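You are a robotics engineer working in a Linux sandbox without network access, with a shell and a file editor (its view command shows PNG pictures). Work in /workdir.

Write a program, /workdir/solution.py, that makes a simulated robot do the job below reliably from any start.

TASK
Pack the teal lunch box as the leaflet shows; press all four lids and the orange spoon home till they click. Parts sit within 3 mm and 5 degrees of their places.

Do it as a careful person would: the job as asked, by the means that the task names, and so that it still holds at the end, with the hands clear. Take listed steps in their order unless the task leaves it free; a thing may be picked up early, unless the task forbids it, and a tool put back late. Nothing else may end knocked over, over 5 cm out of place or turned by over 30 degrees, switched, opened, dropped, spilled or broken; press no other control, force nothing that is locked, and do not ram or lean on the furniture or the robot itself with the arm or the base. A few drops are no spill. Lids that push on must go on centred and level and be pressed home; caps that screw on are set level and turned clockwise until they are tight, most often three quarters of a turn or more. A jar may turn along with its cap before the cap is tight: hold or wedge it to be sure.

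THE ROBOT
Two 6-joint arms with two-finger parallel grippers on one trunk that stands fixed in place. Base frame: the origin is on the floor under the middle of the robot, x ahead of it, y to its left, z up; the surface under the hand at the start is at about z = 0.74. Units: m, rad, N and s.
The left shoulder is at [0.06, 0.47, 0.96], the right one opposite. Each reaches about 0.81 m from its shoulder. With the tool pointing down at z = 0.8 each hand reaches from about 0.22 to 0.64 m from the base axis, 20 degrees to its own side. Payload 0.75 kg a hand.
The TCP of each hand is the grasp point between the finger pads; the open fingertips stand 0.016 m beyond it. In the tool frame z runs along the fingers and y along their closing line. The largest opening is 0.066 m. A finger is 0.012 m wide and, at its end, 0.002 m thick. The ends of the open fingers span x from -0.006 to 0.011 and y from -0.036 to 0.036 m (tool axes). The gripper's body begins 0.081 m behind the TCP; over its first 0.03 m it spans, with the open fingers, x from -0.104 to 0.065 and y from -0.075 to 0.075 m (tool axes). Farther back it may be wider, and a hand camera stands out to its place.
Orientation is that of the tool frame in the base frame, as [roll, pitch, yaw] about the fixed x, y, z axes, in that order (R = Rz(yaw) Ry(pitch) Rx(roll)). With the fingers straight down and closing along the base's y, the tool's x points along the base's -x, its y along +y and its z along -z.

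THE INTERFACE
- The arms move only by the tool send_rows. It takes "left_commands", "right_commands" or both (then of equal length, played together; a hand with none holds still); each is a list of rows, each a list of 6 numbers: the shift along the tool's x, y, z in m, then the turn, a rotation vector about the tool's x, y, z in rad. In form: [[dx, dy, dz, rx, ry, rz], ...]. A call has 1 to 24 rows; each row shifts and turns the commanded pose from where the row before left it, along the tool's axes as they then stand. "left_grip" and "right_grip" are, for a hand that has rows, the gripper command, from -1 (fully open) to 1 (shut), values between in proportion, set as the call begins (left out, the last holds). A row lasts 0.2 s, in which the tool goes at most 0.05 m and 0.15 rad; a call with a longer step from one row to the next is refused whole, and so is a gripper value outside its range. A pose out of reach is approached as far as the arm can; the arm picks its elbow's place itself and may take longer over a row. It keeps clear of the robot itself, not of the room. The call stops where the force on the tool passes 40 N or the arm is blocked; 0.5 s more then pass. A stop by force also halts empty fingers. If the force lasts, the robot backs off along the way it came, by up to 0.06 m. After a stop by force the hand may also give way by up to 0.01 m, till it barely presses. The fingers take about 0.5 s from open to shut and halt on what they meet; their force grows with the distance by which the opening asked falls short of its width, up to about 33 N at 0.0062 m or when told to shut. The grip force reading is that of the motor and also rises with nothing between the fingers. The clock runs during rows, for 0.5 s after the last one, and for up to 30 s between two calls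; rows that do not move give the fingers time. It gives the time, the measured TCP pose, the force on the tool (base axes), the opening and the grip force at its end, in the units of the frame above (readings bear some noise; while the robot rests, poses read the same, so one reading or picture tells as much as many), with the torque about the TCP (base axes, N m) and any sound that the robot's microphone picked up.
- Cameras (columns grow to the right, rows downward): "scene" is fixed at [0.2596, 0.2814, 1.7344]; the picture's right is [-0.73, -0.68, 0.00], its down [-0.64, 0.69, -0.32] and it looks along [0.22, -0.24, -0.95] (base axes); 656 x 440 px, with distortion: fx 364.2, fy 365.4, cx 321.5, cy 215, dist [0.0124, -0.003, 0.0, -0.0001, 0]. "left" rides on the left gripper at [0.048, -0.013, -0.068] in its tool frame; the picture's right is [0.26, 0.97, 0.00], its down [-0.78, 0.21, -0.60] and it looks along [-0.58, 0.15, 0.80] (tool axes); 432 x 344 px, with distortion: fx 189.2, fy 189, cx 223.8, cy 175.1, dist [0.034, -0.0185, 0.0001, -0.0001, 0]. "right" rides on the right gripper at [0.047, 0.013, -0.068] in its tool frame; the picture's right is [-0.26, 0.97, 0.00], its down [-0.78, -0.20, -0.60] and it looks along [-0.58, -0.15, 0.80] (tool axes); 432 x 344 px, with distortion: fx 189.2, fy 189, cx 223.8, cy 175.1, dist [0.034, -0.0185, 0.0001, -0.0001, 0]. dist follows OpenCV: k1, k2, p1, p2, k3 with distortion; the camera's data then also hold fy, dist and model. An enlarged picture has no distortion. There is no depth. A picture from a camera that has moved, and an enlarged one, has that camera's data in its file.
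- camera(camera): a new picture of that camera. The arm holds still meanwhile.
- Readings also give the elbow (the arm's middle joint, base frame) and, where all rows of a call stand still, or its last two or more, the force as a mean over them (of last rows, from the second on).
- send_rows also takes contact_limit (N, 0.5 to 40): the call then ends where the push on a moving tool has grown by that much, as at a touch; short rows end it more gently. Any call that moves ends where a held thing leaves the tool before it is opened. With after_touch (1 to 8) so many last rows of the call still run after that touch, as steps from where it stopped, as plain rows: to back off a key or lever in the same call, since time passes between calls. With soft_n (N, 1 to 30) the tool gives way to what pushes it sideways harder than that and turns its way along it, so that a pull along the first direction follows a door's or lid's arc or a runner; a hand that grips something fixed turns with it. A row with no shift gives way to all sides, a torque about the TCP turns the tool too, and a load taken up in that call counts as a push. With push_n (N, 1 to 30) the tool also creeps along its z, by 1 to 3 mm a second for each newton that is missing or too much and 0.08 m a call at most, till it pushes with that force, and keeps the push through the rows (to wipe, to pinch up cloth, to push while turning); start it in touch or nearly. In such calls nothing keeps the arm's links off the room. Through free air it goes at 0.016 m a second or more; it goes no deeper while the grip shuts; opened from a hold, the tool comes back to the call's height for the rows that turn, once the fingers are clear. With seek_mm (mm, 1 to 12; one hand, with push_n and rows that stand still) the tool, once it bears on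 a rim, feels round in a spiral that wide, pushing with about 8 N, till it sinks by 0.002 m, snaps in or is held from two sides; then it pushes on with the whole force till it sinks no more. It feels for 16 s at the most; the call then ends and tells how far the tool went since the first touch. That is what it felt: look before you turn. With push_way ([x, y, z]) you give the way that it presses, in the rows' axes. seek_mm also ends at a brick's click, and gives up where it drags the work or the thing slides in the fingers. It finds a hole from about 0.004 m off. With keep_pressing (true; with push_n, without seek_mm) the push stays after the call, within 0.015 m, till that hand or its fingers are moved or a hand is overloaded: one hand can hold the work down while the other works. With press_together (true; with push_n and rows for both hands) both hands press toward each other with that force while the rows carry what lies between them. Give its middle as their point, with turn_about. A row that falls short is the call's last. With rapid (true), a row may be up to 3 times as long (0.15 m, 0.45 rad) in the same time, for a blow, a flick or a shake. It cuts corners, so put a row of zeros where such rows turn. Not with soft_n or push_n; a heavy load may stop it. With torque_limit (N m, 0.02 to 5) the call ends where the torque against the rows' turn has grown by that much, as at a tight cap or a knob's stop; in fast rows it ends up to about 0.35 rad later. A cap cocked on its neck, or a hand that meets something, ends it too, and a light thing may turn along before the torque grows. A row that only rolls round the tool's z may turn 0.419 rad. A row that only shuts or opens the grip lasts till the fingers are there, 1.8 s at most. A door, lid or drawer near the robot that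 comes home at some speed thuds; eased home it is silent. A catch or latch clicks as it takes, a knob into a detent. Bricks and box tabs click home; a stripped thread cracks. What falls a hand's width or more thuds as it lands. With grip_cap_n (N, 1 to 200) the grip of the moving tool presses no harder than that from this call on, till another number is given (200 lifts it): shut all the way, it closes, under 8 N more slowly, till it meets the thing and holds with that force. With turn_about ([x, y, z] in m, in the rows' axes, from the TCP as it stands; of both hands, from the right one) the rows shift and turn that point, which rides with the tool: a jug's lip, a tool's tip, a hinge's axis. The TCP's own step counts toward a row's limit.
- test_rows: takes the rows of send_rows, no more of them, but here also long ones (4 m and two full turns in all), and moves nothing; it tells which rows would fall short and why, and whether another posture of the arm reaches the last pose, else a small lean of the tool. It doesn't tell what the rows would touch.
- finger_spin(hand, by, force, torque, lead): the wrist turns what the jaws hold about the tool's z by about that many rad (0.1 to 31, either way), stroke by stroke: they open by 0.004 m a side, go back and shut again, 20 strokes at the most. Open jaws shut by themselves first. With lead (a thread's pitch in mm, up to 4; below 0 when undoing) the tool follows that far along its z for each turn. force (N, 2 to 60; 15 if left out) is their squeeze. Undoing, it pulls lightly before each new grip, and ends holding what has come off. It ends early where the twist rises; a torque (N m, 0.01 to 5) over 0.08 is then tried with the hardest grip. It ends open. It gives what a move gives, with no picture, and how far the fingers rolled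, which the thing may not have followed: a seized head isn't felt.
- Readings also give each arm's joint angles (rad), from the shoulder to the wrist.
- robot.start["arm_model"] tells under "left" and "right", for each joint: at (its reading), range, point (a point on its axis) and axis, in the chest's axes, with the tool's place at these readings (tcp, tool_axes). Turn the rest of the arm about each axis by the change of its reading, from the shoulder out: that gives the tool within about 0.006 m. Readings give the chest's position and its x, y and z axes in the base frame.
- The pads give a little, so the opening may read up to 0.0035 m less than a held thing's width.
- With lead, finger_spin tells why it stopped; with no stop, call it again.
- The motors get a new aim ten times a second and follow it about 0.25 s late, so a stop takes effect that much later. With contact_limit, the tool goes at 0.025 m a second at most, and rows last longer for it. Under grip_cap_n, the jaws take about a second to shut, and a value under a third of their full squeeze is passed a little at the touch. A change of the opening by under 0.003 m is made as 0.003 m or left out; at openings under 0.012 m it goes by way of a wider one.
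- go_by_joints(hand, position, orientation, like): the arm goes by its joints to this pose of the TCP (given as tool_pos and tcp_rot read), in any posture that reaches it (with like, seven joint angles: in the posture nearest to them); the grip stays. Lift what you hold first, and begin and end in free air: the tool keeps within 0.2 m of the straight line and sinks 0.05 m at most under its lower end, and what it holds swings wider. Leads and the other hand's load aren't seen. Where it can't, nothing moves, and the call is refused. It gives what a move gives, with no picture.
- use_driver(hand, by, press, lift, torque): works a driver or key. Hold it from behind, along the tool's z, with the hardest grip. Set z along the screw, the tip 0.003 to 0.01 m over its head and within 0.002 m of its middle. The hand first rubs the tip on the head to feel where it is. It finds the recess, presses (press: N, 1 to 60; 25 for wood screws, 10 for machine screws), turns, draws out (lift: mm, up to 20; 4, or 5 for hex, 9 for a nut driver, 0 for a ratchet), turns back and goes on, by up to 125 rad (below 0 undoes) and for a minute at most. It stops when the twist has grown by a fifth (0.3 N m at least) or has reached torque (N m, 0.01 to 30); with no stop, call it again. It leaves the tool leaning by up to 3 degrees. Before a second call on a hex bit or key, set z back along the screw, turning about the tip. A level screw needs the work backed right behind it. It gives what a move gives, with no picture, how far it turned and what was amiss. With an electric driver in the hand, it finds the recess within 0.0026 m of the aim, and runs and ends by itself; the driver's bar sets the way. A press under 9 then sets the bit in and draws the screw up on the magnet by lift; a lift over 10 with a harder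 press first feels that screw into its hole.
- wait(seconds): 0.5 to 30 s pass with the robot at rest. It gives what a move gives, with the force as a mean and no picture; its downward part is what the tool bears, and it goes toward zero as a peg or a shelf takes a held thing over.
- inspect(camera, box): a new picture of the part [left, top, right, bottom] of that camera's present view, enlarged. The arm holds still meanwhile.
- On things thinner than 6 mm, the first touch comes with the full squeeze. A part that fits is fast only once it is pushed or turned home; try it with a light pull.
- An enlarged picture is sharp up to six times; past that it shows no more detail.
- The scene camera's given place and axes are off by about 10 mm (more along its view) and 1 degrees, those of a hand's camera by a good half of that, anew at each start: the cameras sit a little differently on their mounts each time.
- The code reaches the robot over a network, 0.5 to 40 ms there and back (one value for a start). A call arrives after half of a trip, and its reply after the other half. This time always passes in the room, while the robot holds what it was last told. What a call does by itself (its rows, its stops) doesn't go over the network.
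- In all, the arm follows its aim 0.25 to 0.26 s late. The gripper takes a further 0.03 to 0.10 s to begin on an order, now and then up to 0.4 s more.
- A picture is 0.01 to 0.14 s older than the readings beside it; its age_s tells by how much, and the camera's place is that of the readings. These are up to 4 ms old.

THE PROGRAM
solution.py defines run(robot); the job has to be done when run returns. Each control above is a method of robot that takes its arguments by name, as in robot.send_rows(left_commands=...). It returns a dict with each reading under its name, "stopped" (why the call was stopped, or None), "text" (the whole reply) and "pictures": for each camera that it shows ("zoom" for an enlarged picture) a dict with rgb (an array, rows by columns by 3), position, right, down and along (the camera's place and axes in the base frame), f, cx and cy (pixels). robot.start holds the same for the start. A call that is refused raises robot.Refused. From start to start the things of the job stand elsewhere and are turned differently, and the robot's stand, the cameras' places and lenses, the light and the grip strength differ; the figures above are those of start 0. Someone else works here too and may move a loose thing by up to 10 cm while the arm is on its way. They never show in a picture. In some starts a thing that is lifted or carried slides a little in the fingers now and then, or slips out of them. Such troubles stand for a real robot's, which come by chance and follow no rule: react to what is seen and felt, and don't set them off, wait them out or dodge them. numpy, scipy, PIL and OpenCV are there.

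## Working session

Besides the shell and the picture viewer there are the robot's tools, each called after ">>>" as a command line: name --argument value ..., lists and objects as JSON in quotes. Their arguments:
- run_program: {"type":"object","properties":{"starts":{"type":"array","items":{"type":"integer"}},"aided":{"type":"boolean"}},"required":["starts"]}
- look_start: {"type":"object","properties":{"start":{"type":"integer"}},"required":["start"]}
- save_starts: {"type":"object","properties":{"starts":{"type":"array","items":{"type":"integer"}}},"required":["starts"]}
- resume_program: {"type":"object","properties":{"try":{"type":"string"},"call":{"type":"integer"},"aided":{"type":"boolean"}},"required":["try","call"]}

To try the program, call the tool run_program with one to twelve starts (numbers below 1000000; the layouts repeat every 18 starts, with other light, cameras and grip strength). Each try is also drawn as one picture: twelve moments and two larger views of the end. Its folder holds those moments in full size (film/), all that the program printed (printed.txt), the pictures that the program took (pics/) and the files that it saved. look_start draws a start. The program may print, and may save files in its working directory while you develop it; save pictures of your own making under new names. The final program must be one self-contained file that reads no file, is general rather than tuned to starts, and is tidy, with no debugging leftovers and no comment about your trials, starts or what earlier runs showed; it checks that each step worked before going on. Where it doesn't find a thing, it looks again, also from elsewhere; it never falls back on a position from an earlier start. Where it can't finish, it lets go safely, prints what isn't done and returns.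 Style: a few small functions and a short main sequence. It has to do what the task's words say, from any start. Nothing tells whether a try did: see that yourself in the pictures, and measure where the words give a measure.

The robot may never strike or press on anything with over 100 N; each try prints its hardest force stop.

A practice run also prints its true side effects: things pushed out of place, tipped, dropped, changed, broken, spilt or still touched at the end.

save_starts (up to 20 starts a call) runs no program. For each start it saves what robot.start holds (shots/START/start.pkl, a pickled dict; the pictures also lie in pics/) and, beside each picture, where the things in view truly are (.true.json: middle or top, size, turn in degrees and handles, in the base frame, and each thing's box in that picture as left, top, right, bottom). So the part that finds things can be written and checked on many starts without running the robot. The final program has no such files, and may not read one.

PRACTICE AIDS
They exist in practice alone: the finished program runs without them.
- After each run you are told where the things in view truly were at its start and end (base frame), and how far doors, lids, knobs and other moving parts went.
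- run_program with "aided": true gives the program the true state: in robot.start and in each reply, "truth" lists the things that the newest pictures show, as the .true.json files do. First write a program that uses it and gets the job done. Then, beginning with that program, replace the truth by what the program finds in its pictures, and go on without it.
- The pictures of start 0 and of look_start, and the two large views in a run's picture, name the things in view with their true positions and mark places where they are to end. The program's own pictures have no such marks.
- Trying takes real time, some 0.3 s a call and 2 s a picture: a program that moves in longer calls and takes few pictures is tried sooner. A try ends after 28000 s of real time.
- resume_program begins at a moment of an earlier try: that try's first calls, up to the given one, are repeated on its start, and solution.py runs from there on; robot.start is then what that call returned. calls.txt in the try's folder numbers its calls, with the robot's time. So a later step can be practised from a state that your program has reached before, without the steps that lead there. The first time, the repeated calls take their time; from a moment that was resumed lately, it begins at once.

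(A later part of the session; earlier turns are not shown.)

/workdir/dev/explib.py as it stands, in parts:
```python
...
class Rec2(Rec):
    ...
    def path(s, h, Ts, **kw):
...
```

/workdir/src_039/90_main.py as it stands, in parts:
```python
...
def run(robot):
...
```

>>> run_program --starts '[136,137,138,139,140,141,142,143,144,145,146,147]' --aided true

```text
start 136: the program ran to its end; ended at 1253 s after 777 calls; force stops 0; side effects: none; picture: runs/039_start136/film.png
truly, at the start (base frame, m): teal lunch box middle [0.506, -0.013, 0.769], turned 177.0 degrees; long divider middle [0.507, -0.282, 0.767], turned -94.0 degrees; short divider middle [0.568, -0.226, 0.767], turned -94.0 degrees; short divider middle [0.56, -0.345, 0.767], turned -94.0 degrees; green guacamole pot middle [0.57, 0.175, 0.764], turned 4.0 degrees; red salsa pot middle [0.558, 0.327, 0.764], turned 4.0 degrees; yellow queso pot middle [0.564, 0.251, 0.764], turned 4.0 degrees; foil burrito middle [0.391, 0.283, 0.762], turned -86.0 degrees; foil burrito middle [0.316, 0.277, 0.762], turned -86.0 degrees; blue ice pack middle [0.303, 0.173, 0.766], turned -43.0 degrees; mandarin middle [0.402, 0.17, 0.762], turned 4.0 degrees; green pot lid middle [0.48, 0.245, 0.749], turned 4.0 degrees; red pot lid middle [0.486, 0.169, 0.749], turned 4.0 degrees; yellow pot lid middle [0.474, 0.32, 0.749], turned 4.0 degrees; lunch box lid middle [0.345, -0.272, 0.757], turned -94.0 degrees; orange spoon middle [0.463, -0.28, 0.749], turned -94.0 degrees
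truly, at the end (base frame, m): teal lunch box middle [0.374, 0.021, 0.769], turned -177.0 degrees; green guacamole pot middle [0.447, -0.02, 0.764], turned -36.0 degrees; red salsa pot middle [0.377, -0.023, 0.764], turned -47.0 degrees; yellow queso pot middle [0.307, -0.027, 0.764], turned -79.0 degrees; foil burrito middle [0.426, 0.035, 0.762], turned 3.0 degrees; foil burrito middle [0.423, 0.079, 0.762], turned 3.0 degrees; blue ice pack middle [0.349, 0.053, 0.766], turned -86.0 degrees; mandarin middle [0.296, 0.05, 0.762], turned 24.0 degrees; green pot lid middle [0.447, -0.02, 0.782], turned 23.0 degrees; red pot lid middle [0.377, -0.023, 0.782], turned -3.0 degrees; yellow pot lid middle [0.307, -0.027, 0.782], turned -21.0 degrees; lunch box lid middle [0.374, 0.021, 0.806], turned -177.0 degrees; orange spoon middle [0.35, 0.07, 0.807], turned -177.0 degrees; grey drying tray middle [0.43, -0.277, 0.749], turned -94.0 degrees; bamboo tray middle [0.435, 0.241, 0.745], turned -86.0 degrees

start 137: the program ran to its end; ended at 1387 s after 808 calls; force stops 0; side effects: none; picture: runs/039_start137/film.png
truly, at the start (base frame, m): teal lunch box middle [0.475, 0.015, 0.769], turned -3.0 degrees; long divider middle [0.504, -0.286, 0.767], turned -92.0 degrees; short divider middle [0.562, -0.228, 0.767], turned -92.0 degrees; short divider middle [0.558, -0.348, 0.767], turned -92.0 degrees; green guacamole pot middle [0.57, 0.184, 0.764], turned 0.0 degrees; red salsa pot middle [0.569, 0.345, 0.764], turned 122.0 degrees; yellow queso pot middle [0.57, 0.26, 0.764], turned 0.0 degrees; foil burrito middle [0.4, 0.305, 0.762], turned -90.0 degrees; foil burrito middle [0.325, 0.305, 0.762], turned -90.0 degrees; blue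 ice pack middle [0.315, 0.192, 0.766], turned 0.0 degrees; mandarin middle [0.402, 0.192, 0.762], turned 0.0 degrees; green pot lid middle [0.486, 0.26, 0.749], turned 0.0 degrees; red pot lid middle [0.486, 0.184, 0.749], turned 0.0 degrees; yellow pot lid middle [0.486, 0.336, 0.749], turned 0.0 degrees; lunch box lid middle [0.341, -0.28, 0.757], turned -92.0 degrees; orange spoon middle [0.459, -0.285, 0.749], turned -92.0 degrees
truly, at the end (base frame, m): teal lunch box middle [0.35, 0.001, 0.769], turned -2.0 degrees; green guacamole pot middle [0.283, 0.048, 0.764], turned -80.0 degrees; red salsa pot middle [0.352, 0.045, 0.764], turned 125.0 degrees; yellow queso pot middle [0.422, 0.043, 0.764], turned -62.0 degrees; foil burrito middle [0.296, -0.01, 0.762], turned -1.0 degrees; foil burrito middle [0.295, -0.051, 0.762], turned 179.0 degrees; blue ice pack middle [0.372, -0.033, 0.766], turned -92.0 degrees; mandarin middle [0.421, -0.034, 0.762], turned -32.0 degrees; green pot lid middle [0.283, 0.048, 0.782], turned -32.0 degrees; red pot lid middle [0.352, 0.045, 0.782], turned -1.0 degrees; yellow pot lid middle [0.422, 0.043, 0.782], turned -2.0 degrees; lunch box lid middle [0.35, 0.001, 0.806], turned -2.0 degrees; orange spoon middle [0.369, -0.05, 0.807], turned -2.0 degrees; bamboo tray middle [0.44, 0.26, 0.745], turned -90.0 degrees; grey drying tray middle [0.428, -0.283, 0.749], turned -92.0 degrees

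start 138: the program ran to its end; ended at 1644 s after 1014 calls; force stops 0; side effects: none; picture: runs/039_start138/film.png
truly, at the start (base frame, m): teal lunch box middle [0.475, 0.045, 0.769], turned -90.0 degrees; long divider middle [0.502, -0.233, 0.767], turned -87.0 degrees; short divider middle [0.555, -0.17, 0.767], turned -87.0 degrees; short divider middle [0.562, -0.29, 0.767], turned -87.0 degrees; green guacamole pot middle [0.576, 0.226, 0.764], turned 0.0 degrees; red salsa pot middle [0.577, 0.378, 0.764], turned 0.0 degrees; yellow queso pot middle [0.576, 0.302, 0.764], turned 0.0 degrees; foil burrito middle [0.425, 0.341, 0.762], turned -83.0 degrees; foil burrito middle [0.312, 0.321, 0.762], turned 120.0 degrees; blue ice pack middle [0.321, 0.236, 0.766], turned 0.0 degrees; mandarin middle [0.408, 0.235, 0.762], turned 0.0 degrees; green pot lid middle [0.492, 0.303, 0.749], turned 0.0 degrees; red pot lid middle [0.492, 0.227, 0.749], turned 0.0 degrees; yellow pot lid middle [0.493, 0.379, 0.749], turned 0.0 degrees; lunch box lid middle [0.339, -0.243, 0.757], turned -87.0 degrees; orange spoon middle [0.458, -0.236, 0.749], turned -87.0 degrees
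truly, at the end (base frame, m): teal lunch box middle [0.32, 0.026, 0.769], turned -88.0 degrees; long divider middle [0.331, 0.026, 0.767], turned -88.0 degrees; short divider middle [0.289, -0.013, 0.767], turned -178.0 degrees; short divider middle [0.288, 0.019, 0.767], turned -178.0 degrees; green guacamole pot middle [0.364, 0.097, 0.764], turned 45.0 degrees; red salsa pot middle [0.366, 0.028, 0.764], turned -14.0 degrees; yellow queso pot middle [0.367, -0.043, 0.764], turned 34.0 degrees; foil burrito middle [0.308, 0.078, 0.762], turned -87.0 degrees; foil burrito middle [0.265, 0.077, 0.762], turned 92.0 degrees; blue ice pack middle [0.32, 0.2, 0.759], turned -4.0 degrees; mandarin middle [0.408, 0.235, 0.762], turned 0.0 degrees; green pot lid middle [0.364, 0.097, 0.782], turned -13.0 degrees; red pot lid middle [0.366, 0.028, 0.782], turned 81.0 degrees; yellow pot lid middle [0.367, -0.043, 0.782], turned -72.0 degrees; lunch box lid middle [0.34, -0.242, 0.757], turned -87.0 degrees; orange spoon middle [0.459, -0.236, 0.749], turned -87.0 degrees

start 139: the program ran to its end; ended at 1233 s after 773 calls; force stops 0; side effects: none; picture: runs/039_start139/film.png
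truly, at the start (base frame, m): teal lunch box middle [0.534, 0.087, 0.769], turned -87.0 degrees; long divider middle [0.562, -0.189, 0.767], turned -86.0 degrees; short divider middle [0.615, -0.126, 0.767], turned -86.0 degrees; short divider middle [0.623, -0.246, 0.767], turned -86.0 degrees; green guacamole pot middle [0.636, 0.271, 0.764], turned -2.0 degrees; red salsa pot middle [0.642, 0.423, 0.764], turned -2.0 degrees; yellow queso pot middle [0.639, 0.347, 0.764], turned -2.0 degrees; foil burrito middle [0.471, 0.399, 0.762], turned -92.0 degrees; foil burrito middle [0.396, 0.402, 0.762], turned -92.0 degrees; blue ice pack middle [0.387, 0.309, 0.766], turned -154.0 degrees; mandarin middle [0.468, 0.286, 0.762], turned -2.0 degrees; green pot lid middle [0.555, 0.35, 0.749], turned -2.0 degrees; red pot lid middle [0.552, 0.274, 0.749], turned -2.0 degrees; yellow pot lid middle [0.558, 0.426, 0.749], turned -2.0 degrees; lunch box lid middle [0.4, -0.2, 0.757], turned -86.0 degrees; orange spoon middle [0.518, -0.193, 0.749], turned -86.0 degrees
truly, at the end (base frame, m): teal lunch box middle [0.384, 0.058, 0.769], turned -87.0 degrees; green guacamole pot middle [0.425, 0.129, 0.764], turned 34.0 degrees; red salsa pot middle [0.427, 0.06, 0.764], turned -15.0 degrees; yellow queso pot middle [0.432, -0.011, 0.764], turned 4.0 degrees; foil burrito middle [0.37, 0.109, 0.762], turned -86.0 degrees; foil burrito middle [0.327, 0.108, 0.762], turned -87.0 degrees; blue ice pack middle [0.353, 0.034, 0.766], turned -177.0 degrees; mandarin middle [0.356, -0.019, 0.762], turned -90.0 degrees; green pot lid middle [0.425, 0.129, 0.782], turned 52.0 degrees; red pot lid middle [0.427, 0.06, 0.782], turned 81.0 degrees; yellow pot lid middle [0.432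, -0.011, 0.782], turned -68.0 degrees; lunch box lid middle [0.384, 0.058, 0.806], turned -87.0 degrees; orange spoon middle [0.335, 0.035, 0.807], turned -87.0 degrees; grey drying tray middle [0.481, -0.196, 0.749], turned -86.0 degrees; bamboo tray middle [0.509, 0.352, 0.745], turned -92.0 degrees

start 140: the program ran to its end; ended at 1473 s after 894 calls; force stops 0; side effects: none; picture: runs/039_start140/film.png
truly, at the start (base frame, m): teal lunch box middle [0.486, -0.003, 0.769], turned 170.0 degrees; long divider middle [0.519, -0.284, 0.767], turned -89.0 degrees; short divider middle [0.574, -0.223, 0.767], turned -89.0 degrees; short divider middle [0.577, -0.343, 0.767], turned -89.0 degrees; green guacamole pot middle [0.565, 0.172, 0.764], turned 3.0 degrees; red salsa pot middle [0.581, 0.336, 0.764], turned 0.0 degrees; yellow queso pot middle [0.581, 0.26, 0.764], turned 0.0 degrees; foil burrito middle [0.411, 0.305, 0.762], turned -90.0 degrees; foil burrito middle [0.336, 0.305, 0.762], turned -90.0 degrees; blue ice pack middle [0.326, 0.192, 0.766], turned 0.0 degrees; mandarin middle [0.413, 0.192, 0.762], turned 0.0 degrees; green pot lid middle [0.497, 0.26, 0.749], turned 0.0 degrees; red pot lid middle [0.497, 0.184, 0.749], turned 0.0 degrees; yellow pot lid middle [0.497, 0.336, 0.749], turned 0.0 degrees; lunch box lid middle [0.356, -0.288, 0.757], turned -89.0 degrees; orange spoon middle [0.475, -0.286, 0.749], turned -89.0 degrees
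truly, at the end (base frame, m): teal lunch box middle [0.376, -0.006, 0.769], turned -176.0 degrees; green guacamole pot middle [0.449, -0.047, 0.764], turned -38.0 degrees; red salsa pot middle [0.377, -0.051, 0.764], turned -37.0 degrees; yellow queso pot middle [0.309, -0.056, 0.764], turned -80.0 degrees; foil burrito middle [0.427, 0.008, 0.762], turned 3.0 degrees; foil burrito middle [0.425, 0.052, 0.762], turned 4.0 degrees; blue ice pack middle [0.351, 0.024, 0.766], turned -87.0 degrees; mandarin middle [0.297, 0.021, 0.762], turned 18.0 degrees; green pot lid middle [0.449, -0.047, 0.782], turned 23.0 degrees; red pot lid middle [0.377, -0.051, 0.782], turned 18.0 degrees; yellow pot lid middle [0.309, -0.056, 0.782], turned -1.0 degrees; lunch box lid middle [0.376, -0.006, 0.806], turned -176.0 degrees; orange spoon middle [0.352, 0.042, 0.807], turned -176.0 degrees; grey drying tray middle [0.442, -0.286, 0.749], turned -89.0 degrees; bamboo tray middle [0.451, 0.26, 0.745], turned -90.0 degrees

start 141: the program ran to its end; ended at 1371 s after 827 calls; force stops 0; side effects: none; picture: runs/039_start141/film.png
truly, at the start (base frame, m): teal lunch box middle [0.492, -0.014, 0.769], turned 169.0 degrees; long divider middle [0.511, -0.294, 0.767], turned -96.0 degrees; short divider middle [0.574, -0.241, 0.767], turned -96.0 degrees; short divider middle [0.561, -0.36, 0.767], turned -96.0 degrees; green guacamole pot middle [0.563, 0.171, 0.764], turned 2.0 degrees; red salsa pot middle [0.57, 0.328, 0.764], turned 169.0 degrees; yellow queso pot middle [0.56, 0.247, 0.764], turned 2.0 degrees; foil burrito middle [0.381, 0.265, 0.762], turned 145.0 degrees; foil burrito middle [0.279, 0.266, 0.762], turned 85.0 degrees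; blue ice pack middle [0.307, 0.17, 0.766], turned 2.0 degrees; mandarin middle [0.394, 0.173, 0.762], turned 2.0 degrees; green pot lid middle [0.476, 0.244, 0.749], turned 2.0 degrees; red pot lid middle [0.479, 0.168, 0.749], turned 2.0 degrees; yellow pot lid middle [0.473, 0.32, 0.749], turned 2.0 degrees; lunch box lid middle [0.349, -0.277, 0.757], turned -96.0 degrees; orange spoon middle [0.467, -0.29, 0.749], turned -96.0 degrees
truly, at the end (base frame, m): teal lunch box middle [0.396, 0.02, 0.769], turned -171.0 degrees; long divider middle [0.398, 0.01, 0.767], turned -171.0 degrees; green guacamole pot middle [0.473, -0.013, 0.764], turned -31.0 degrees; red salsa pot middle [0.404, -0.023, 0.764], turned 93.0 degrees; yellow queso pot middle [0.333, -0.034, 0.764], turned -78.0 degrees; foil burrito middle [0.446, 0.039, 0.762], turned -171.0 degrees; foil burrito middle [0.439, 0.082, 0.762], turned -171.0 degrees; blue ice pack middle [0.368, 0.048, 0.766], turned -80.0 degrees; mandarin middle [0.315, 0.04, 0.762], turned 29.0 degrees; green pot lid middle [0.473, -0.013, 0.782], turned -78.0 degrees; red pot lid middle [0.404, -0.023, 0.782], turned 16.0 degrees; lunch box lid middle [0.396, 0.02, 0.806], turned -171.0 degrees; orange spoon middle [0.368, 0.066, 0.807], turned -171.0 degrees; bamboo tray middle [0.43, 0.242, 0.745], turned -88.0 degrees; grey drying tray middle [0.432, -0.286, 0.749], turned -96.0 degrees

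start 142: the program ran to its end; ended at 1610 s after 908 calls; force stops 0; side effects: none; picture: runs/039_start142/film.png
truly, at the start (base frame, m): teal lunch box middle [0.475, 0.145, 0.769], turned -90.0 degrees; long divider middle [0.522, -0.129, 0.767], turned -91.0 degrees; short divider middle [0.58, -0.07, 0.767], turned -91.0 degrees; short divider middle [0.577, -0.19, 0.767], turned -91.0 degrees; green guacamole pot middle [0.594, 0.323, 0.764], turned 1.0 degrees; red salsa pot middle [0.591, 0.475, 0.764], turned 1.0 degrees; yellow queso pot middle [0.592, 0.399, 0.764], turned 1.0 degrees; foil burrito middle [0.422, 0.441, 0.762], turned -89.0 degrees; foil burrito middle [0.347, 0.44, 0.762], turned -89.0 degrees; blue ice pack middle [0.339, 0.327, 0.766], turned 1.0 degrees; mandarin middle [0.426, 0.328, 0.762], turned 1.0 degrees; green pot lid middle [0.508, 0.398, 0.749], turned 1.0 degrees; red pot lid middle [0.51, 0.322, 0.749], turned 1.0 degrees; yellow pot lid middle [0.507, 0.474, 0.749], turned 1.0 degrees; lunch box lid middle [0.359, -0.125, 0.757], turned -91.0 degrees; orange spoon middle [0.478, -0.128, 0.749], turned -91.0 degrees
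truly, at the end (base frame, m): teal lunch box middle [0.349, 0.13, 0.769], turned -91.0 degrees; green guacamole pot middle [0.396, 0.198, 0.764], turned 36.0 degrees; red salsa pot middle [0.395, 0.129, 0.764], turned -85.0 degrees; yellow queso pot middle [0.394, 0.059, 0.764], turned -10.0 degrees; foil burrito middle [0.34, 0.182, 0.762], turned -91.0 degrees; foil burrito middle [0.296, 0.184, 0.762], turned -91.0 degrees; blue ice pack middle [0.316, 0.109, 0.766], turned -1.0 degrees; mandarin middle [0.314, 0.055, 0.762], turned -41.0 degrees; green pot lid middle [0.396, 0.198, 0.782], turned -16.0 degrees; red pot lid middle [0.395, 0.129, 0.783], turned 35.0 degrees; yellow pot lid middle [0.394, 0.059, 0.782], turned 21.0 degrees; lunch box lid middle [0.349, 0.13, 0.806], turned -91.0 degrees; orange spoon middle [0.299, 0.11, 0.807], turned -91.0 degrees; grey drying tray middle [0.446, -0.127, 0.749], turned -92.0 degrees; bamboo tray middle [0.463, 0.398, 0.745], turned -89.0 degrees

start 143: the program ran to its end; ended at 1451 s after 852 calls; force stops 0; side effects: none; picture: runs/039_start143/film.png
truly, at the start (base frame, m): teal lunch box middle [0.48, 0.041, 0.769], turned 14.0 degrees; long divider middle [0.501, -0.239, 0.767], turned -91.0 degrees; short divider middle [0.559, -0.18, 0.767], turned -91.0 degrees; short divider middle [0.556, -0.3, 0.767], turned -91.0 degrees; green guacamole pot middle [0.577, 0.218, 0.764], turned -1.0 degrees; red salsa pot middle [0.578, 0.37, 0.764], turned -1.0 degrees; yellow queso pot middle [0.578, 0.294, 0.764], turned -1.0 degrees; foil burrito middle [0.419, 0.35, 0.762], turned -100.0 degrees; foil burrito middle [0.329, 0.39, 0.762], turned -179.0 degrees; blue ice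 pack middle [0.322, 0.228, 0.766], turned -1.0 degrees; mandarin middle [0.409, 0.227, 0.762], turned -1.0 degrees; green pot lid middle [0.494, 0.294, 0.749], turned -1.0 degrees; red pot lid middle [0.493, 0.218, 0.749], turned -1.0 degrees; yellow pot lid middle [0.494, 0.37, 0.749], turned -1.0 degrees; lunch box lid middle [0.338, -0.235, 0.757], turned -91.0 degrees; orange spoon middle [0.457, -0.238, 0.749], turned -91.0 degrees
truly, at the end (base frame, m): teal lunch box middle [0.353, 0.051, 0.769], turned -1.0 degrees; long divider middle [0.352, 0.062, 0.767], turned -1.0 degrees; short divider middle [0.39, 0.018, 0.767], turned -90.0 degrees; green guacamole pot middle [0.284, 0.097, 0.764], turned -87.0 degrees; red salsa pot middle [0.353, 0.095, 0.764], turned 4.0 degrees; yellow queso pot middle [0.423, 0.095, 0.764], turned -61.0 degrees; foil burrito middle [0.298, 0.041, 0.762], turned -1.0 degrees; foil burrito middle [0.298, -0.003, 0.762], turned 179.0 degrees; blue ice pack middle [0.374, 0.017, 0.766], turned -91.0 degrees; mandarin middle [0.426, 0.018, 0.762], turned 14.0 degrees; green pot lid middle [0.284, 0.097, 0.782], turned -41.0 degrees; red pot lid middle [0.353, 0.095, 0.783], turned 4.0 degrees; yellow pot lid middle [0.423, 0.095, 0.782], turned -1.0 degrees; lunch box lid middle [0.353, 0.051, 0.806], turned -1.0 degrees; orange spoon middle [0.372, 0.001, 0.807], turned -1.0 degrees; grey drying tray middle [0.423, -0.237, 0.749], turned -91.0 degrees

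start 144: the program ran to its end; ended at 1254 s after 770 calls; force stops 0; side effects: none; picture: runs/039_start144/film.png
truly, at the start (base frame, m): teal lunch box middle [0.475, -0.005, 0.769], turned -90.0 degrees; long divider middle [0.525, -0.283, 0.767], turned -85.0 degrees; short divider middle [0.577, -0.218, 0.767], turned -85.0 degrees; short divider middle [0.586, -0.338, 0.767], turned -85.0 degrees; green guacamole pot middle [0.59, 0.177, 0.764], turned 2.0 degrees; red salsa pot middle [0.558, 0.326, 0.764], turned 115.0 degrees; yellow queso pot middle [0.587, 0.253, 0.764], turned 2.0 degrees; foil burrito middle [0.415, 0.291, 0.762], turned -88.0 degrees; foil burrito middle [0.34, 0.288, 0.762], turned -88.0 degrees; blue ice pack middle [0.319, 0.178, 0.766], turned 125.0 degrees; mandarin middle [0.421, 0.178, 0.762], turned 2.0 degrees; green pot lid middle [0.503, 0.25, 0.749], turned 2.0 degrees; red pot lid middle [0.506, 0.174, 0.749], turned 2.0 degrees; yellow pot lid middle [0.478, 0.329, 0.749], turned -84.0 degrees; lunch box lid middle [0.362, -0.295, 0.757], turned -85.0 degrees; orange spoon middle [0.481, -0.286, 0.749], turned -85.0 degrees
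truly, at the end (base frame, m): teal lunch box middle [0.346, 0.005, 0.769], turned -88.0 degrees; long divider middle [0.356, 0.005, 0.767], turned -88.0 degrees; green guacamole pot middle [0.389, 0.076, 0.764], turned 50.0 degrees; red salsa pot middle [0.391, 0.006, 0.764], turned 122.0 degrees; yellow queso pot middle [0.393, -0.064, 0.764], turned 5.0 degrees; foil burrito middle [0.333, 0.057, 0.762], turned -88.0 degrees; foil burrito middle [0.29, 0.056, 0.762], turned -88.0 degrees; blue ice pack middle [0.313, -0.019, 0.766], turned -177.0 degrees; mandarin middle [0.316, -0.072, 0.762], turned -56.0 degrees; green pot lid middle [0.389, 0.076, 0.782], turned 5.0 degrees; red pot lid middle [0.391, 0.006, 0.782], turned 19.0 degrees; yellow pot lid middle [0.393, -0.064, 0.782], turned -20.0 degrees; lunch box lid middle [0.346, 0.005, 0.806], turned -88.0 degrees; orange spoon middle [0.297, -0.017, 0.807], turned -88.0 degrees; bamboo tray middle [0.457, 0.248, 0.745], turned -88.0 degrees; grey drying tray middle [0.45, -0.288, 0.749], turned -85.0 degrees

start 145: the program ran to its end; ended at 1282 s after 790 calls; force stops 1, the hardest at 45 N; side effects: none; picture: runs/039_start145/film.png
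truly, at the start (base frame, m): teal lunch box middle [0.48, -0.001, 0.769], turned -92.0 degrees; long divider middle [0.503, -0.289, 0.767], turned -87.0 degrees; short divider middle [0.556, -0.225, 0.767], turned -87.0 degrees; short divider middle [0.564, -0.345, 0.767], turned -87.0 degrees; green guacamole pot middle [0.577, 0.184, 0.764], turned 0.0 degrees; red salsa pot middle [0.564, 0.325, 0.764], turned 89.0 degrees; yellow queso pot middle [0.577, 0.26, 0.764], turned 0.0 degrees; foil burrito middle [0.406, 0.304, 0.762], turned -90.0 degrees; foil burrito middle [0.331, 0.303, 0.762], turned -90.0 degrees; blue ice pack middle [0.322, 0.19, 0.766], turned 0.0 degrees; mandarin middle [0.409, 0.191, 0.762], turned 0.0 degrees; green pot lid middle [0.493, 0.259, 0.749], turned 0.0 degrees; red pot lid middle [0.493, 0.183, 0.749], turned 0.0 degrees; yellow pot lid middle [0.492, 0.335, 0.749], turned 0.0 degrees; lunch box lid middle [0.34, -0.298, 0.757], turned -87.0 degrees; orange spoon middle [0.459, -0.291, 0.749], turned -87.0 degrees
truly, at the end (base frame, m): teal lunch box middle [0.337, 0.015, 0.769], turned -95.0 degrees; green guacamole pot middle [0.389, 0.08, 0.764], turned 42.0 degrees; red salsa pot middle [0.381, 0.012, 0.764], turned 83.0 degrees; yellow queso pot middle [0.375, -0.057, 0.764], turned 15.0 degrees; foil burrito middle [0.331, 0.068, 0.762], turned -95.0 degrees; foil burrito middle [0.288, 0.073, 0.762], turned -95.0 degrees; blue ice pack middle [0.303, -0.005, 0.766], turned -6.0 degrees; mandarin middle [0.299, -0.057, 0.762], turned -79.0 degrees; green pot lid middle [0.389, 0.08, 0.782], turned -3.0 degrees; red pot lid middle [0.381, 0.012, 0.782], turned 33.0 degrees; lunch box lid middle [0.337, 0.015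, 0.806], turned -95.0 degrees; orange spoon middle [0.286, 0.0, 0.808], turned -95.0 degrees; grey drying tray middle [0.426, -0.293, 0.749], turned -87.0 degrees; bamboo tray middle [0.447, 0.259, 0.745], turned -90.0 degrees

start 146: the program ran to its end; ended at 1173 s after 736 calls; force stops 0; side effects: none; picture: runs/039_start146/film.png
truly, at the start (base frame, m): teal lunch box middle [0.473, 0.042, 0.769], turned -84.0 degrees; long divider middle [0.509, -0.248, 0.767], turned -93.0 degrees; short divider middle [0.569, -0.191, 0.767], turned -93.0 degrees; short divider middle [0.563, -0.311, 0.767], turned -93.0 degrees; green guacamole pot middle [0.57, 0.234, 0.764], turned 0.0 degrees; red salsa pot middle [0.57, 0.386, 0.764], turned 0.0 degrees; yellow queso pot middle [0.57, 0.31, 0.764], turned 0.0 degrees; foil burrito middle [0.4, 0.355, 0.762], turned -90.0 degrees; foil burrito middle [0.325, 0.355, 0.762], turned -90.0 degrees; blue ice pack middle [0.315, 0.242, 0.766], turned 0.0 degrees; mandarin middle [0.402, 0.242, 0.762], turned 0.0 degrees; green pot lid middle [0.486, 0.31, 0.749], turned 0.0 degrees; red pot lid middle [0.486, 0.234, 0.749], turned 0.0 degrees; yellow pot lid middle [0.486, 0.386, 0.749], turned 0.0 degrees; lunch box lid middle [0.346, -0.24, 0.757], turned -93.0 degrees; orange spoon middle [0.472, -0.203, 0.749], turned -98.0 degrees
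truly, at the end (base frame, m): teal lunch box middle [0.34, 0.024, 0.769], turned -94.0 degrees; long divider middle [0.35, 0.023, 0.767], turned -94.0 degrees; green guacamole pot middle [0.39, 0.09, 0.764], turned 30.0 degrees; red salsa pot middle [0.384, 0.022, 0.764], turned -3.0 degrees; yellow queso pot middle [0.379, -0.049, 0.764], turned -28.0 degrees; foil burrito middle [0.332, 0.077, 0.762], turned -94.0 degrees; foil burrito middle [0.289, 0.081, 0.762], turned -93.0 degrees; blue ice pack middle [0.307, 0.004, 0.766], turned -4.0 degrees; mandarin middle [0.301, -0.049, 0.762], turned -59.0 degrees; green pot lid middle [0.39, 0.09, 0.782], turned -13.0 degrees; red pot lid middle [0.384, 0.022, 0.782], turned 12.0 degrees; lunch box lid middle [0.34, 0.024, 0.806], turned -94.0 degrees; orange spoon middle [0.288, 0.008, 0.807], turned -94.0 degrees; grey drying tray middle [0.432, -0.244, 0.749], turned -93.0 degrees; bamboo tray middle [0.44, 0.31, 0.745], turned -90.0 degrees

start 147: the program ran to its end; ended at 1615 s after 939 calls; force stops 0; side effects: none; picture: runs/039_start147/film.png
truly, at the start (base frame, m): teal lunch box middle [0.532, 0.136, 0.769], turned -93.0 degrees; long divider middle [0.57, -0.142, 0.767], turned -87.0 degrees; short divider middle [0.624, -0.079, 0.767], turned -87.0 degrees; short divider middle [0.63, -0.199, 0.767], turned -87.0 degrees; green guacamole pot middle [0.624, 0.324, 0.764], turned -1.0 degrees; red salsa pot middle [0.626, 0.475, 0.764], turned -1.0 degrees; yellow queso pot middle [0.625, 0.4, 0.764], turned -1.0 degrees; foil burrito middle [0.455, 0.447, 0.762], turned -91.0 degrees; foil burrito middle [0.38, 0.448, 0.762], turned -91.0 degrees; blue ice pack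 middle [0.36, 0.32, 0.766], turned -150.0 degrees; mandarin middle [0.456, 0.334, 0.762], turned -1.0 degrees; green pot lid middle [0.541, 0.401, 0.749], turned -1.0 degrees; red pot lid middle [0.54, 0.325, 0.749], turned -1.0 degrees; yellow pot lid middle [0.542, 0.477, 0.749], turned -1.0 degrees; lunch box lid middle [0.408, -0.15, 0.757], turned -87.0 degrees; orange spoon middle [0.526, -0.144, 0.749], turned -87.0 degrees
truly, at the end (base frame, m): teal lunch box middle [0.387, 0.108, 0.769], turned -84.0 degrees; long divider middle [0.397, 0.11, 0.767], turned -84.0 degrees; short divider middle [0.359, 0.067, 0.767], turned -174.0 degrees; green guacamole pot middle [0.423, 0.182, 0.764], turned 39.0 degrees; red salsa pot middle [0.432, 0.112, 0.764], turned -11.0 degrees; yellow queso pot middle [0.439, 0.043, 0.764], turned -7.0 degrees; foil burrito middle [0.371, 0.159, 0.762], turned -84.0 degrees; foil burrito middle [0.326, 0.155, 0.762], turned -84.0 degrees; blue ice pack middle [0.356, 0.083, 0.766], turned -174.0 degrees; mandarin middle [0.362, 0.03, 0.762], turned -102.0 degrees; green pot lid middle [0.423, 0.182, 0.782], turned -10.0 degrees; red pot lid middle [0.432, 0.112, 0.782], turned 56.0 degrees; yellow pot lid middle [0.439, 0.043, 0.782], turned -57.0 degrees; lunch box lid middle [0.387, 0.108, 0.806], turned -84.0 degrees; orange spoon middle [0.339, 0.083, 0.807], turned -84.0 degrees; grey drying tray middle [0.477, -0.15, 0.749], turned -87.0 degrees
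```

```bash
cd /workdir; ./tr 039; ./judge 039 | cut -c1-330
```

```text
== 039_start136 [778 1252 1736] 778 The lunch box is packed and closed.|; 
== 039_start137 [809 1387 1883] 139 short divider|did not go down on to its seat; 809 The lunch box is packed and closed.|; 
== 039_start138 [1015 1644 2175] 388 red pot lid|did not go down on to its seat; 497 foil burrito|lay against something, and has to be laid flat first; 619 blue ice pack|the held thing left the to; 645 blue ice pack|the held thing left the to; 682 blue ice pack|is not to be found; 719 blue ice pack|is not to be found; 750 blue ice pack|the fingers did not close on as they should; 781 blue ice pack|no grip reaches both the thing and its place; 822 blue ice pack|the fingers did not close on as they should; 859 blue ice pack|is not to be found; 900 blue ice pack|is not where it was; 938 blue ice pack|is not where it was; 975 blue ice pack|is not to be found; 1012 blue ice pack|is not to be found; 1012 Giving up|could not be packed.; 1015 Not done|blue ice pack, mandarin, lunch box lid, orange spoon; 
== 039_start139 [774 1233 1681] 61 long divider|the fingers did not close on the teal lunch box as they should; 774 The lunch box is packed and closed.|; 
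== 039_start140 [895 1473 1983] 55 long divider|the fingers did not close on the teal lunch box as they should; 519 yellow pot lid|did not go down on to its seat; 574 foil burrito|the held thing left the too; 895 The lunch box is packed and closed.|; 
== 039_start141 [828 1371 1830] 509 foil burrito|lay against something, and has to be laid flat first; 547 foil burrito|has slid in the fingers; 828 The lunch box is packed and closed.|; 
== 039_start142 [909 1610 2120] 106 long divider|did not go down on to its seat; 909 The lunch box is packed and closed.|; 
== 039_start143 [853 1451 2059] 486 foil burrito|lay against something, and has to be laid flat first; 579 foil burrito|lay against something, and has to be laid flat first; 853 The lunch box is packed and closed.|; 
== 039_start144 [771 1254 1799] 351 green pot lid|did not go down on to its seat; 771 The lunch box is packed and closed.|; 
== 039_start145 [791 1282 1762] 131 short divider|did not go down on to its seat; 791 The lunch box is packed and closed.|; 
== 039_start146 [737 1173 1629] 737 The lunch box is packed and closed.|; 
== 039_start147 [940 1615 2238] 99 long divider|did not go down on to its seat; 124 long divider|has slid in the fingers; 148 long divider|did not go down on to its seat; 167 long divider|did not go down on to its seat; 203 long divider|did not go down on to its seat; 226 long divider|did not go down on to its seat; 940 The lunch box is packed and closed.|; 
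039_start136 ok  burr(1.2,-1.1)=1.6 burr(0.5,-0.5)=0.7 pack(1.3,-0.8)=1.5 mand(1.2,-0.5)=1.3
039_start137 BAD mandarin0 [-3. -0.] z0 yaw0 t0  burr(0.0,0.4)=0.4 burr(-0.4,-2.1)=2.1 pack(1.2,-0.7)=1.4 mand(-3.0,-0.0)=3.0
039_start138 BAD blue ice pack0 [-213.  -121.5] z0 yaw0 t0; mandarin0 [-265.2  -34.5] z0 yaw0 t0; lunch box lid0 [ 288. -136.] z-49 yaw3 t0; orange spoon0 [260.5  33. ] z-58 yaw3 t0  burr(0.3,1.1)=1.2 burr(0.8,0.6)=1.0 pack(-213.0,-121.5)=245.2 mand(-265.2,-34.5)=267.4 lid(288.0,-136.0)=318.5 spoo(260.5,33.0)=262.6
039_start139 ok  burr(0.3,-0.0)=0.3 burr(1.5,-0.5)=1.6 pack(0.3,0.3)=0.4 mand(0.2,0.5)=0.6
039_start140 ok  pot(2.1,-0.0)=2.1 lid(2.1,-0.0)=2.1 burr(0.3,-0.1)=0.3 burr(1.3,0.4)=1.4 pack(0.8,0.8)=1.2 mand(1.7,0.1)=1.7
039_start141 ok  burr(1.0,-0.2)=1.1 burr(0.8,-0.1)=0.9 pack(1.3,0.5)=1.4 mand(1.7,0.1)=1.7
039_start142 ok  burr(0.1,0.4)=0.4 burr(1.4,0.9)=1.6 pack(-0.4,-0.1)=0.4 mand(0.4,-1.2)=1.3
039_start143 ok  burr(-0.8,-0.7)=1.1 burr(-1.6,-0.2)=1.6 pack(-0.4,-1.1)=1.2 mand(-1.6,0.8)=1.8
039_start144 ok  burr(0.3,0.1)=0.3 burr(0.8,-0.4)=0.9 pack(0.8,-1.3)=1.6 mand(0.7,-0.2)=0.7
039_start145 ok  burr(-0.3,0.4)=0.5 burr(0.9,0.2)=0.9 pack(0.9,0.4)=1.0 mand(-0.2,0.9)=0.9
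039_start146 ok  burr(-0.1,-0.6)=0.6 burr(0.9,-0.9)=1.2 pack(0.3,1.0)=1.0 mand(0.3,-1.3)=1.4
039_start147 ok  burr(0.1,-1.5)=1.5 burr(0.8,0.2)=0.8 pack(-0.4,-0.9)=1.0 mand(-0.2,-0.5)=0.6
```

```bash
cd /workdir; ./lg 039_start138 600 690 -v | grep -v "choose_seat" | cut -c1-230 | head -70; grep -n "held thing" runs/039_start138/log.txt | cut -c1-250
```

```text
601 grip l 65.9 -> 65.7 0
603 look l [0.2 0.5 0.2 -0.2 0.2 0.1] r [-0.1 -0.1 0.2 0 0 0] tealunbox:.83/260 foibur:.68/58 foibur:.66/82
605 swoop travel l [-1.4 2 0.4 0.2 0.4 0.2]
606 look l [0.5 0.8 -0.4 0.3 0.1 0] tealunbox:.72/120 foibur:.78/42 foibur:.62/42
606 END foil burrito [0.4 0 0] done true [-52.4 -10.2 -7] yaw 1 tilt [2, 2] map-true [-1 -0.9 0.4]
606 choose_stand -> (array([326 , 8.9]), -88, None) cpu 0.6
606 fetch blue ice pack
606 choose_grip -> ('[0 0 37] [0 0 0]', '.] [0 0 0]') cpu 0.1
607 grip l 65.9 -> 65.7 0.1
609 swoop travel l [-2 2.3 -1.5 0.2 0.2 -0.2]
610 look l [2.5 3.5 0.6 0.1 0.9 -0.6] bluicepac:.88/48
612 swoop 2 [-0.1 1.2 0 -0.9 -1.2 0] dq [-1.4 -7.4 -0.9]
613 look l [-0.3 -0.8 -0.7 -0.3 -0.1 0] bluicepac:.86/55
614 grip l 31 -> 30.6 0
616 lower True [0.5 -0.6 0.2 -0.6 -0.6 -0.3]
617 grip l 0 -> 19.2 29.3
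618 !! {'stopped': 'stopped in row 9 (left hand): the held thing left the tool; the commanded pose is now the measured one', 'stopped in row 9 (left hand)': 'the held thing left the tool; the commanded pose is now the measured one
619 TROUBLE blue ice pack: the left arm fell short: stopped in row 9 (left hand): the held thing left the tool; the commanded pose is now the measured one
620 grip l 23 -> 23.1 0.1
621 take_stock
623 swoop travel l [-2.8 0.4 0.4 -0.6 -0.1 -0.5]
624 look l [1 1 -0.5 -0.1 0.5 0] tealunbox:.72/151
625 look s [0.4 0.4 -2.5 0.1 0 0.1] tealunbox:.92/147
626 look s [-0.1 -0.1 2.7 0 0 0] tealunbox:.93/55
627 look s [0 0.1 -0.5 0 0 0] tealunbox:.89/52
627 find_again blue ice pack
628 grip l 65.9 -> 65.7 0
630 swoop travel l [-1.3 1.6 0.2 0.3 -0.2 0.1]
631 look l [4.1 -3.1 10.4 0.9 0.3 0.1] tealunbox:.62/59
631 seek -> True cpu 1
631 choose_stand -> (array([325.1, 8.2]), -89, None) cpu 0.6
631 fetch blue ice pack
631 choose_grip -> ('[0 0 37] [0 0 0]', '.] [0 0 0]') cpu 0.1
632 grip l 65.9 -> 65.7 0
634 swoop travel l [-1.3 1.3 -1.7 0.1 0.1 0.3]
635 look l [0.4 -0.1 -1.4 -0.4 -0.3 0.3] bluicepac:.85/49
637 swoop 2 [-1 1.2 1.1 -1.1 -1.1 -0.1] dq [2.9 -6.6 -5.6]
638 look l [0 -0.6 0.5 0 0.1 0] bluicepac:.84/54
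639 grip l 31 -> 30.9 0
641 lower True [-0.7 -0.3 -0.1 -0.2 0 -0.3]
642 grip l 0 -> 18.9 29.1
643 deliver blue ice pack
644 !! {'stopped': 'stopped in row 4 (left hand): the held thing left the tool; the commanded pose is now the measured one', 'stopped in row 4 (left hand)': 'the held thing left the tool; the commanded pose is now the measured one
645 TROUBLE blue ice pack: the left arm fell short: stopped in row 4 (left hand): the held thing left the tool; the commanded pose is now the measured one
646 grip l 23 -> 23.1 0
647 take_stock
649 swoop travel l [-0.9 0.4 2.5 -0.7 -0.2 0]
650 look l [0.6 -1.1 -0.1 0 -0.1 -0.3] tealunbox:.72/155
651 look s [0.2 0 -2.6 0 0 0] tealunbox:.91/146
652 look s [0 -0.1 2.4 0 0 0] tealunbox:.93/55
653 look s [0.1 0 -3 0 0 0] tealunbox:.86/53
653 find_again blue ice pack
654 grip l 65.9 -> 65.7 0
656 swoop travel l [-1.5 2 0.2 0.1 -0.3 -0.1]
657 look l [0.4 -0.7 0.4 0.2 0.1 -0.1] tealunbox:.66/60
659 swoop travel l [0.9 0.9 -1.8 0.1 0.3 -0.1]
660 look l [-0.7 0.8 -2.4 0 -1 -0.9] tealunbox:.77/44
662 swoop travel l [-2.7 -0.6 -1.1 -0.2 0.1 -0.1]
663 look l [-3.8 0.9 1.6 0.3 2 -0.2] tealunbox:.75/80
665 swoop travel l [-2.3 1.2 0.1 0 0.4 -0.1]
666 look l [4.3 -2.4 -0.1 0.5 0.8 0.2] tealunbox:.70/66
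666 seek -> False cpu 4.1
668 swoop travel l [-0.7 0.2 2 -0.7 -0.4 -0.4]
669 look l [0.1 0.5 0.1 0 0.1 -0.1] tealunbox:.72/155
670 grip l 65.9 -> 65.7 0
672 swoop travel l [-0.9 1 -1.8 0.2 -0.4 0.1]
673 look l [4.4 0.5 -0.3 -0.3 0.4 -0.2] tealunbox:.70/49
675 swoop travel l [-1.4 -1.3 2.9 -0.5 -0.1 0.1]
676 look l [2.1 0.9 1.4 -0.3 0.7 0.1] tealunbox:.66/31
678 swoop travel l [-0.9 -0.7 -0.2 -0.1 0.1 -0.2]
565:[618 1035 1421]    !! {'stopped': 'stopped in row 9 (left hand): the held thing left the tool; the commanded pose is now the measured one', 'stopped in row 9 (left hand)': 'the held thing left the tool; the commanded pose is now the measured one'
566:[619 1036 1422] TROUBLE blue ice pack: the left arm fell short: stopped in row 9 (left hand): the held thing left the tool; the commanded pose is now the measured one
596:[644 1074 1493]    !! {'stopped': 'stopped in row 4 (left hand): the held thing left the tool; the commanded pose is now the measured one', 'stopped in row 4 (left hand)': 'the held thing left the tool; the commanded pose is now the measured one'
597:[645 1075 1495] TROUBLE blue ice pack: the left arm fell short: stopped in row 4 (left hand): the held thing left the tool; the commanded pose is now the measured one
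```

```bash
cd /workdir; cat dev/slips.py | head -40; python3 dev/slips.py 2>&1 | tail -60
```

```text
import pickle, glob, sys, re, numpy as np
for d in sys.argv[1:]:
    L = pickle.load(open(f'/workdir/runs/{d}/log.pkl', 'rb'))
    for i, (name, kw, r, tag) in enumerate(L):
        if 'left the tool' in str(r.get('stopped')):
            side = 'left' if 'left hand' in r['stopped'] else 'right'
            j = max(k for k in range(i) if L[k][1].get(side + '_grip') == 1)
            p0, p = np.array(L[j][2][side + '_tool_pos']), np.array(r[side + '_tool_pos'])
            after = None
            for k in range(i + 1, min(i + 25, len(L))):
                c = [x for x in L[k][2].get('truth') or [] if x['name'] == tag]
                if c and L[k][0] == 'inspect': after = [(np.round(x['centre'], 3).tolist(), x.get('tilt')) for x in c]; break
            print(d, i, tag, f'{r["time"] - L[j][2]["time"]:.1f}s', 'moved', ((p - p0) * 1000).round(), 'heard', r.get('heard'), 'at', p.round(3), after)
```

```bash
cd /workdir; ./p <<'EOF'
import subprocess,glob,os
runs=[os.path.basename(d) for d in sorted(glob.glob('/workdir/runs/0[23]*_*')) if os.path.exists(d+'/log.pkl') and os.path.exists(d+'/log.txt') and 'left the tool' in open(d+'/log.txt').read()]
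print(len(glob.glob('/workdir/runs/0[23]*_*/log.pkl')), len(runs))
print(subprocess.run(['python3','dev/slips.py',*runs],capture_output=True,text=True).stdout)
EOF
```

```text
119 16
024_start9 103 None 3.3s moved [ 1. -1. 26.] heard None at [0.484 0.039 0.807] None
024_start9 425 None 5.6s moved [-5.  2. 64.] heard None at [0.478 0.04  0.841] None
024_start9 665 None 4.5s moved [-2.  2. 92.] heard None at [0.499 0.038 0.873] None
024_start9 675 None 5.6s moved [ 7. -2. 26.] heard None at [0.503 0.041 0.807] None
025_start0 693 lunch box lid 6.3s moved [ 3.  9. 91.] heard None at [ 0.368 -0.286  0.864] [([0.366, -0.295, 0.757], 0)]
025_start8 543 foil burrito 5.0s moved [-19. -99.  87.] heard None at [0.422 0.313 0.864] [([0.444, 0.411, 0.762], 2), ([0.337, 0.122, 0.762], 2)]
026_start119 507 foil burrito 39.5s moved [ -20. -302.   38.] heard None at [ 0.305 -0.003  0.816] [([0.399, 0.305, 0.762], 2), ([0.3, -0.001, 0.762], 2)]
026_start120 619 foil burrito 3.3s moved [ 1. -1. 26.] heard None at [0.426 0.338 0.806] [([0.424, 0.34, 0.762], 2), ([0.271, 0.074, 0.762], 2)]
028_start106 408 yellow queso pot 4.9s moved [-47. -88.  87.] heard None at [0.548 0.317 0.873] [([0.587, 0.389, 0.764], 0)]
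028_start34 318 short divider 391.3s moved [-333.  124.  125.] heard None at [0.245 0.029 0.915] [([0.334, 0.032, 0.774], 2), ([0.311, 0.054, 0.773], 2)]
034_start55 483 foil burrito 4.0s moved [ -8. -30.  91.] heard None at [0.324 0.269 0.868] [([0.406, 0.304, 0.762], 2), ([0.33, 0.305, 0.762], 2)]
035_start78 248 red salsa pot 4.9s moved [-45. -81.  89.] heard None at [0.524 0.25  0.876] [([0.565, 0.327, 0.764], 0)]
036_start88 205 green guacamole pot 4.6s moved [-30. -15.  89.] heard None at [0.564 0.314 0.873] [([0.594, 0.325, 0.764], 0)]
036_start88 605 blue ice pack 2.1s moved [-0. -1. 21.] heard None at [0.342 0.332 0.819] [([0.339, 0.325, 0.766], 0)]
037_start97 522 foil burrito 6.2s moved [   6. -175.   89.] heard None at [0.322 0.099 0.866] [([0.394, 0.283, 0.762], 2), ([0.335, 0.185, 0.791], 49)]
038_start129 525 foil burrito 3.2s moved [ 3. -1. 27.] heard None at [0.385 0.443 0.806] [([0.455, 0.447, 0.762], 2), ([0.381, 0.448, 0.762], 2)]
038_start130 250 green guacamole pot 4.8s moved [-45. -29.  89.] heard None at [0.538 0.31  0.873] [([0.583, 0.356, 0.764], 0)]
038_start130 717 lunch box lid 8.2s moved [-8. 19. 91.] heard None at [ 0.326 -0.142  0.863] [([0.329, -0.155, 0.757], 0)]
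038_start134 481 foil burrito 2.6s moved [-1.  1. 23.] heard None at [0.354 0.366 0.8  ] [([0.439, 0.416, 0.762], 2), ([0.352, 0.364, 0.762], 4)]
039_start138 617 blue ice pack 2.1s moved [-1. -0. 20.] heard None at [0.324 0.235 0.817] [([0.322, 0.235, 0.766], 0)]
039_start138 643 blue ice pack 3.9s moved [-2. -6. 90.] heard None at [0.322 0.228 0.887] [([0.32, 0.2, 0.759], 79)]
039_start140 572 foil burrito 4.8s moved [ 11. -38.  88.] heard None at [0.352 0.268 0.87 ] [([0.411, 0.305, 0.762], 2), ([0.339, 0.307, 0.762], 2)]
```

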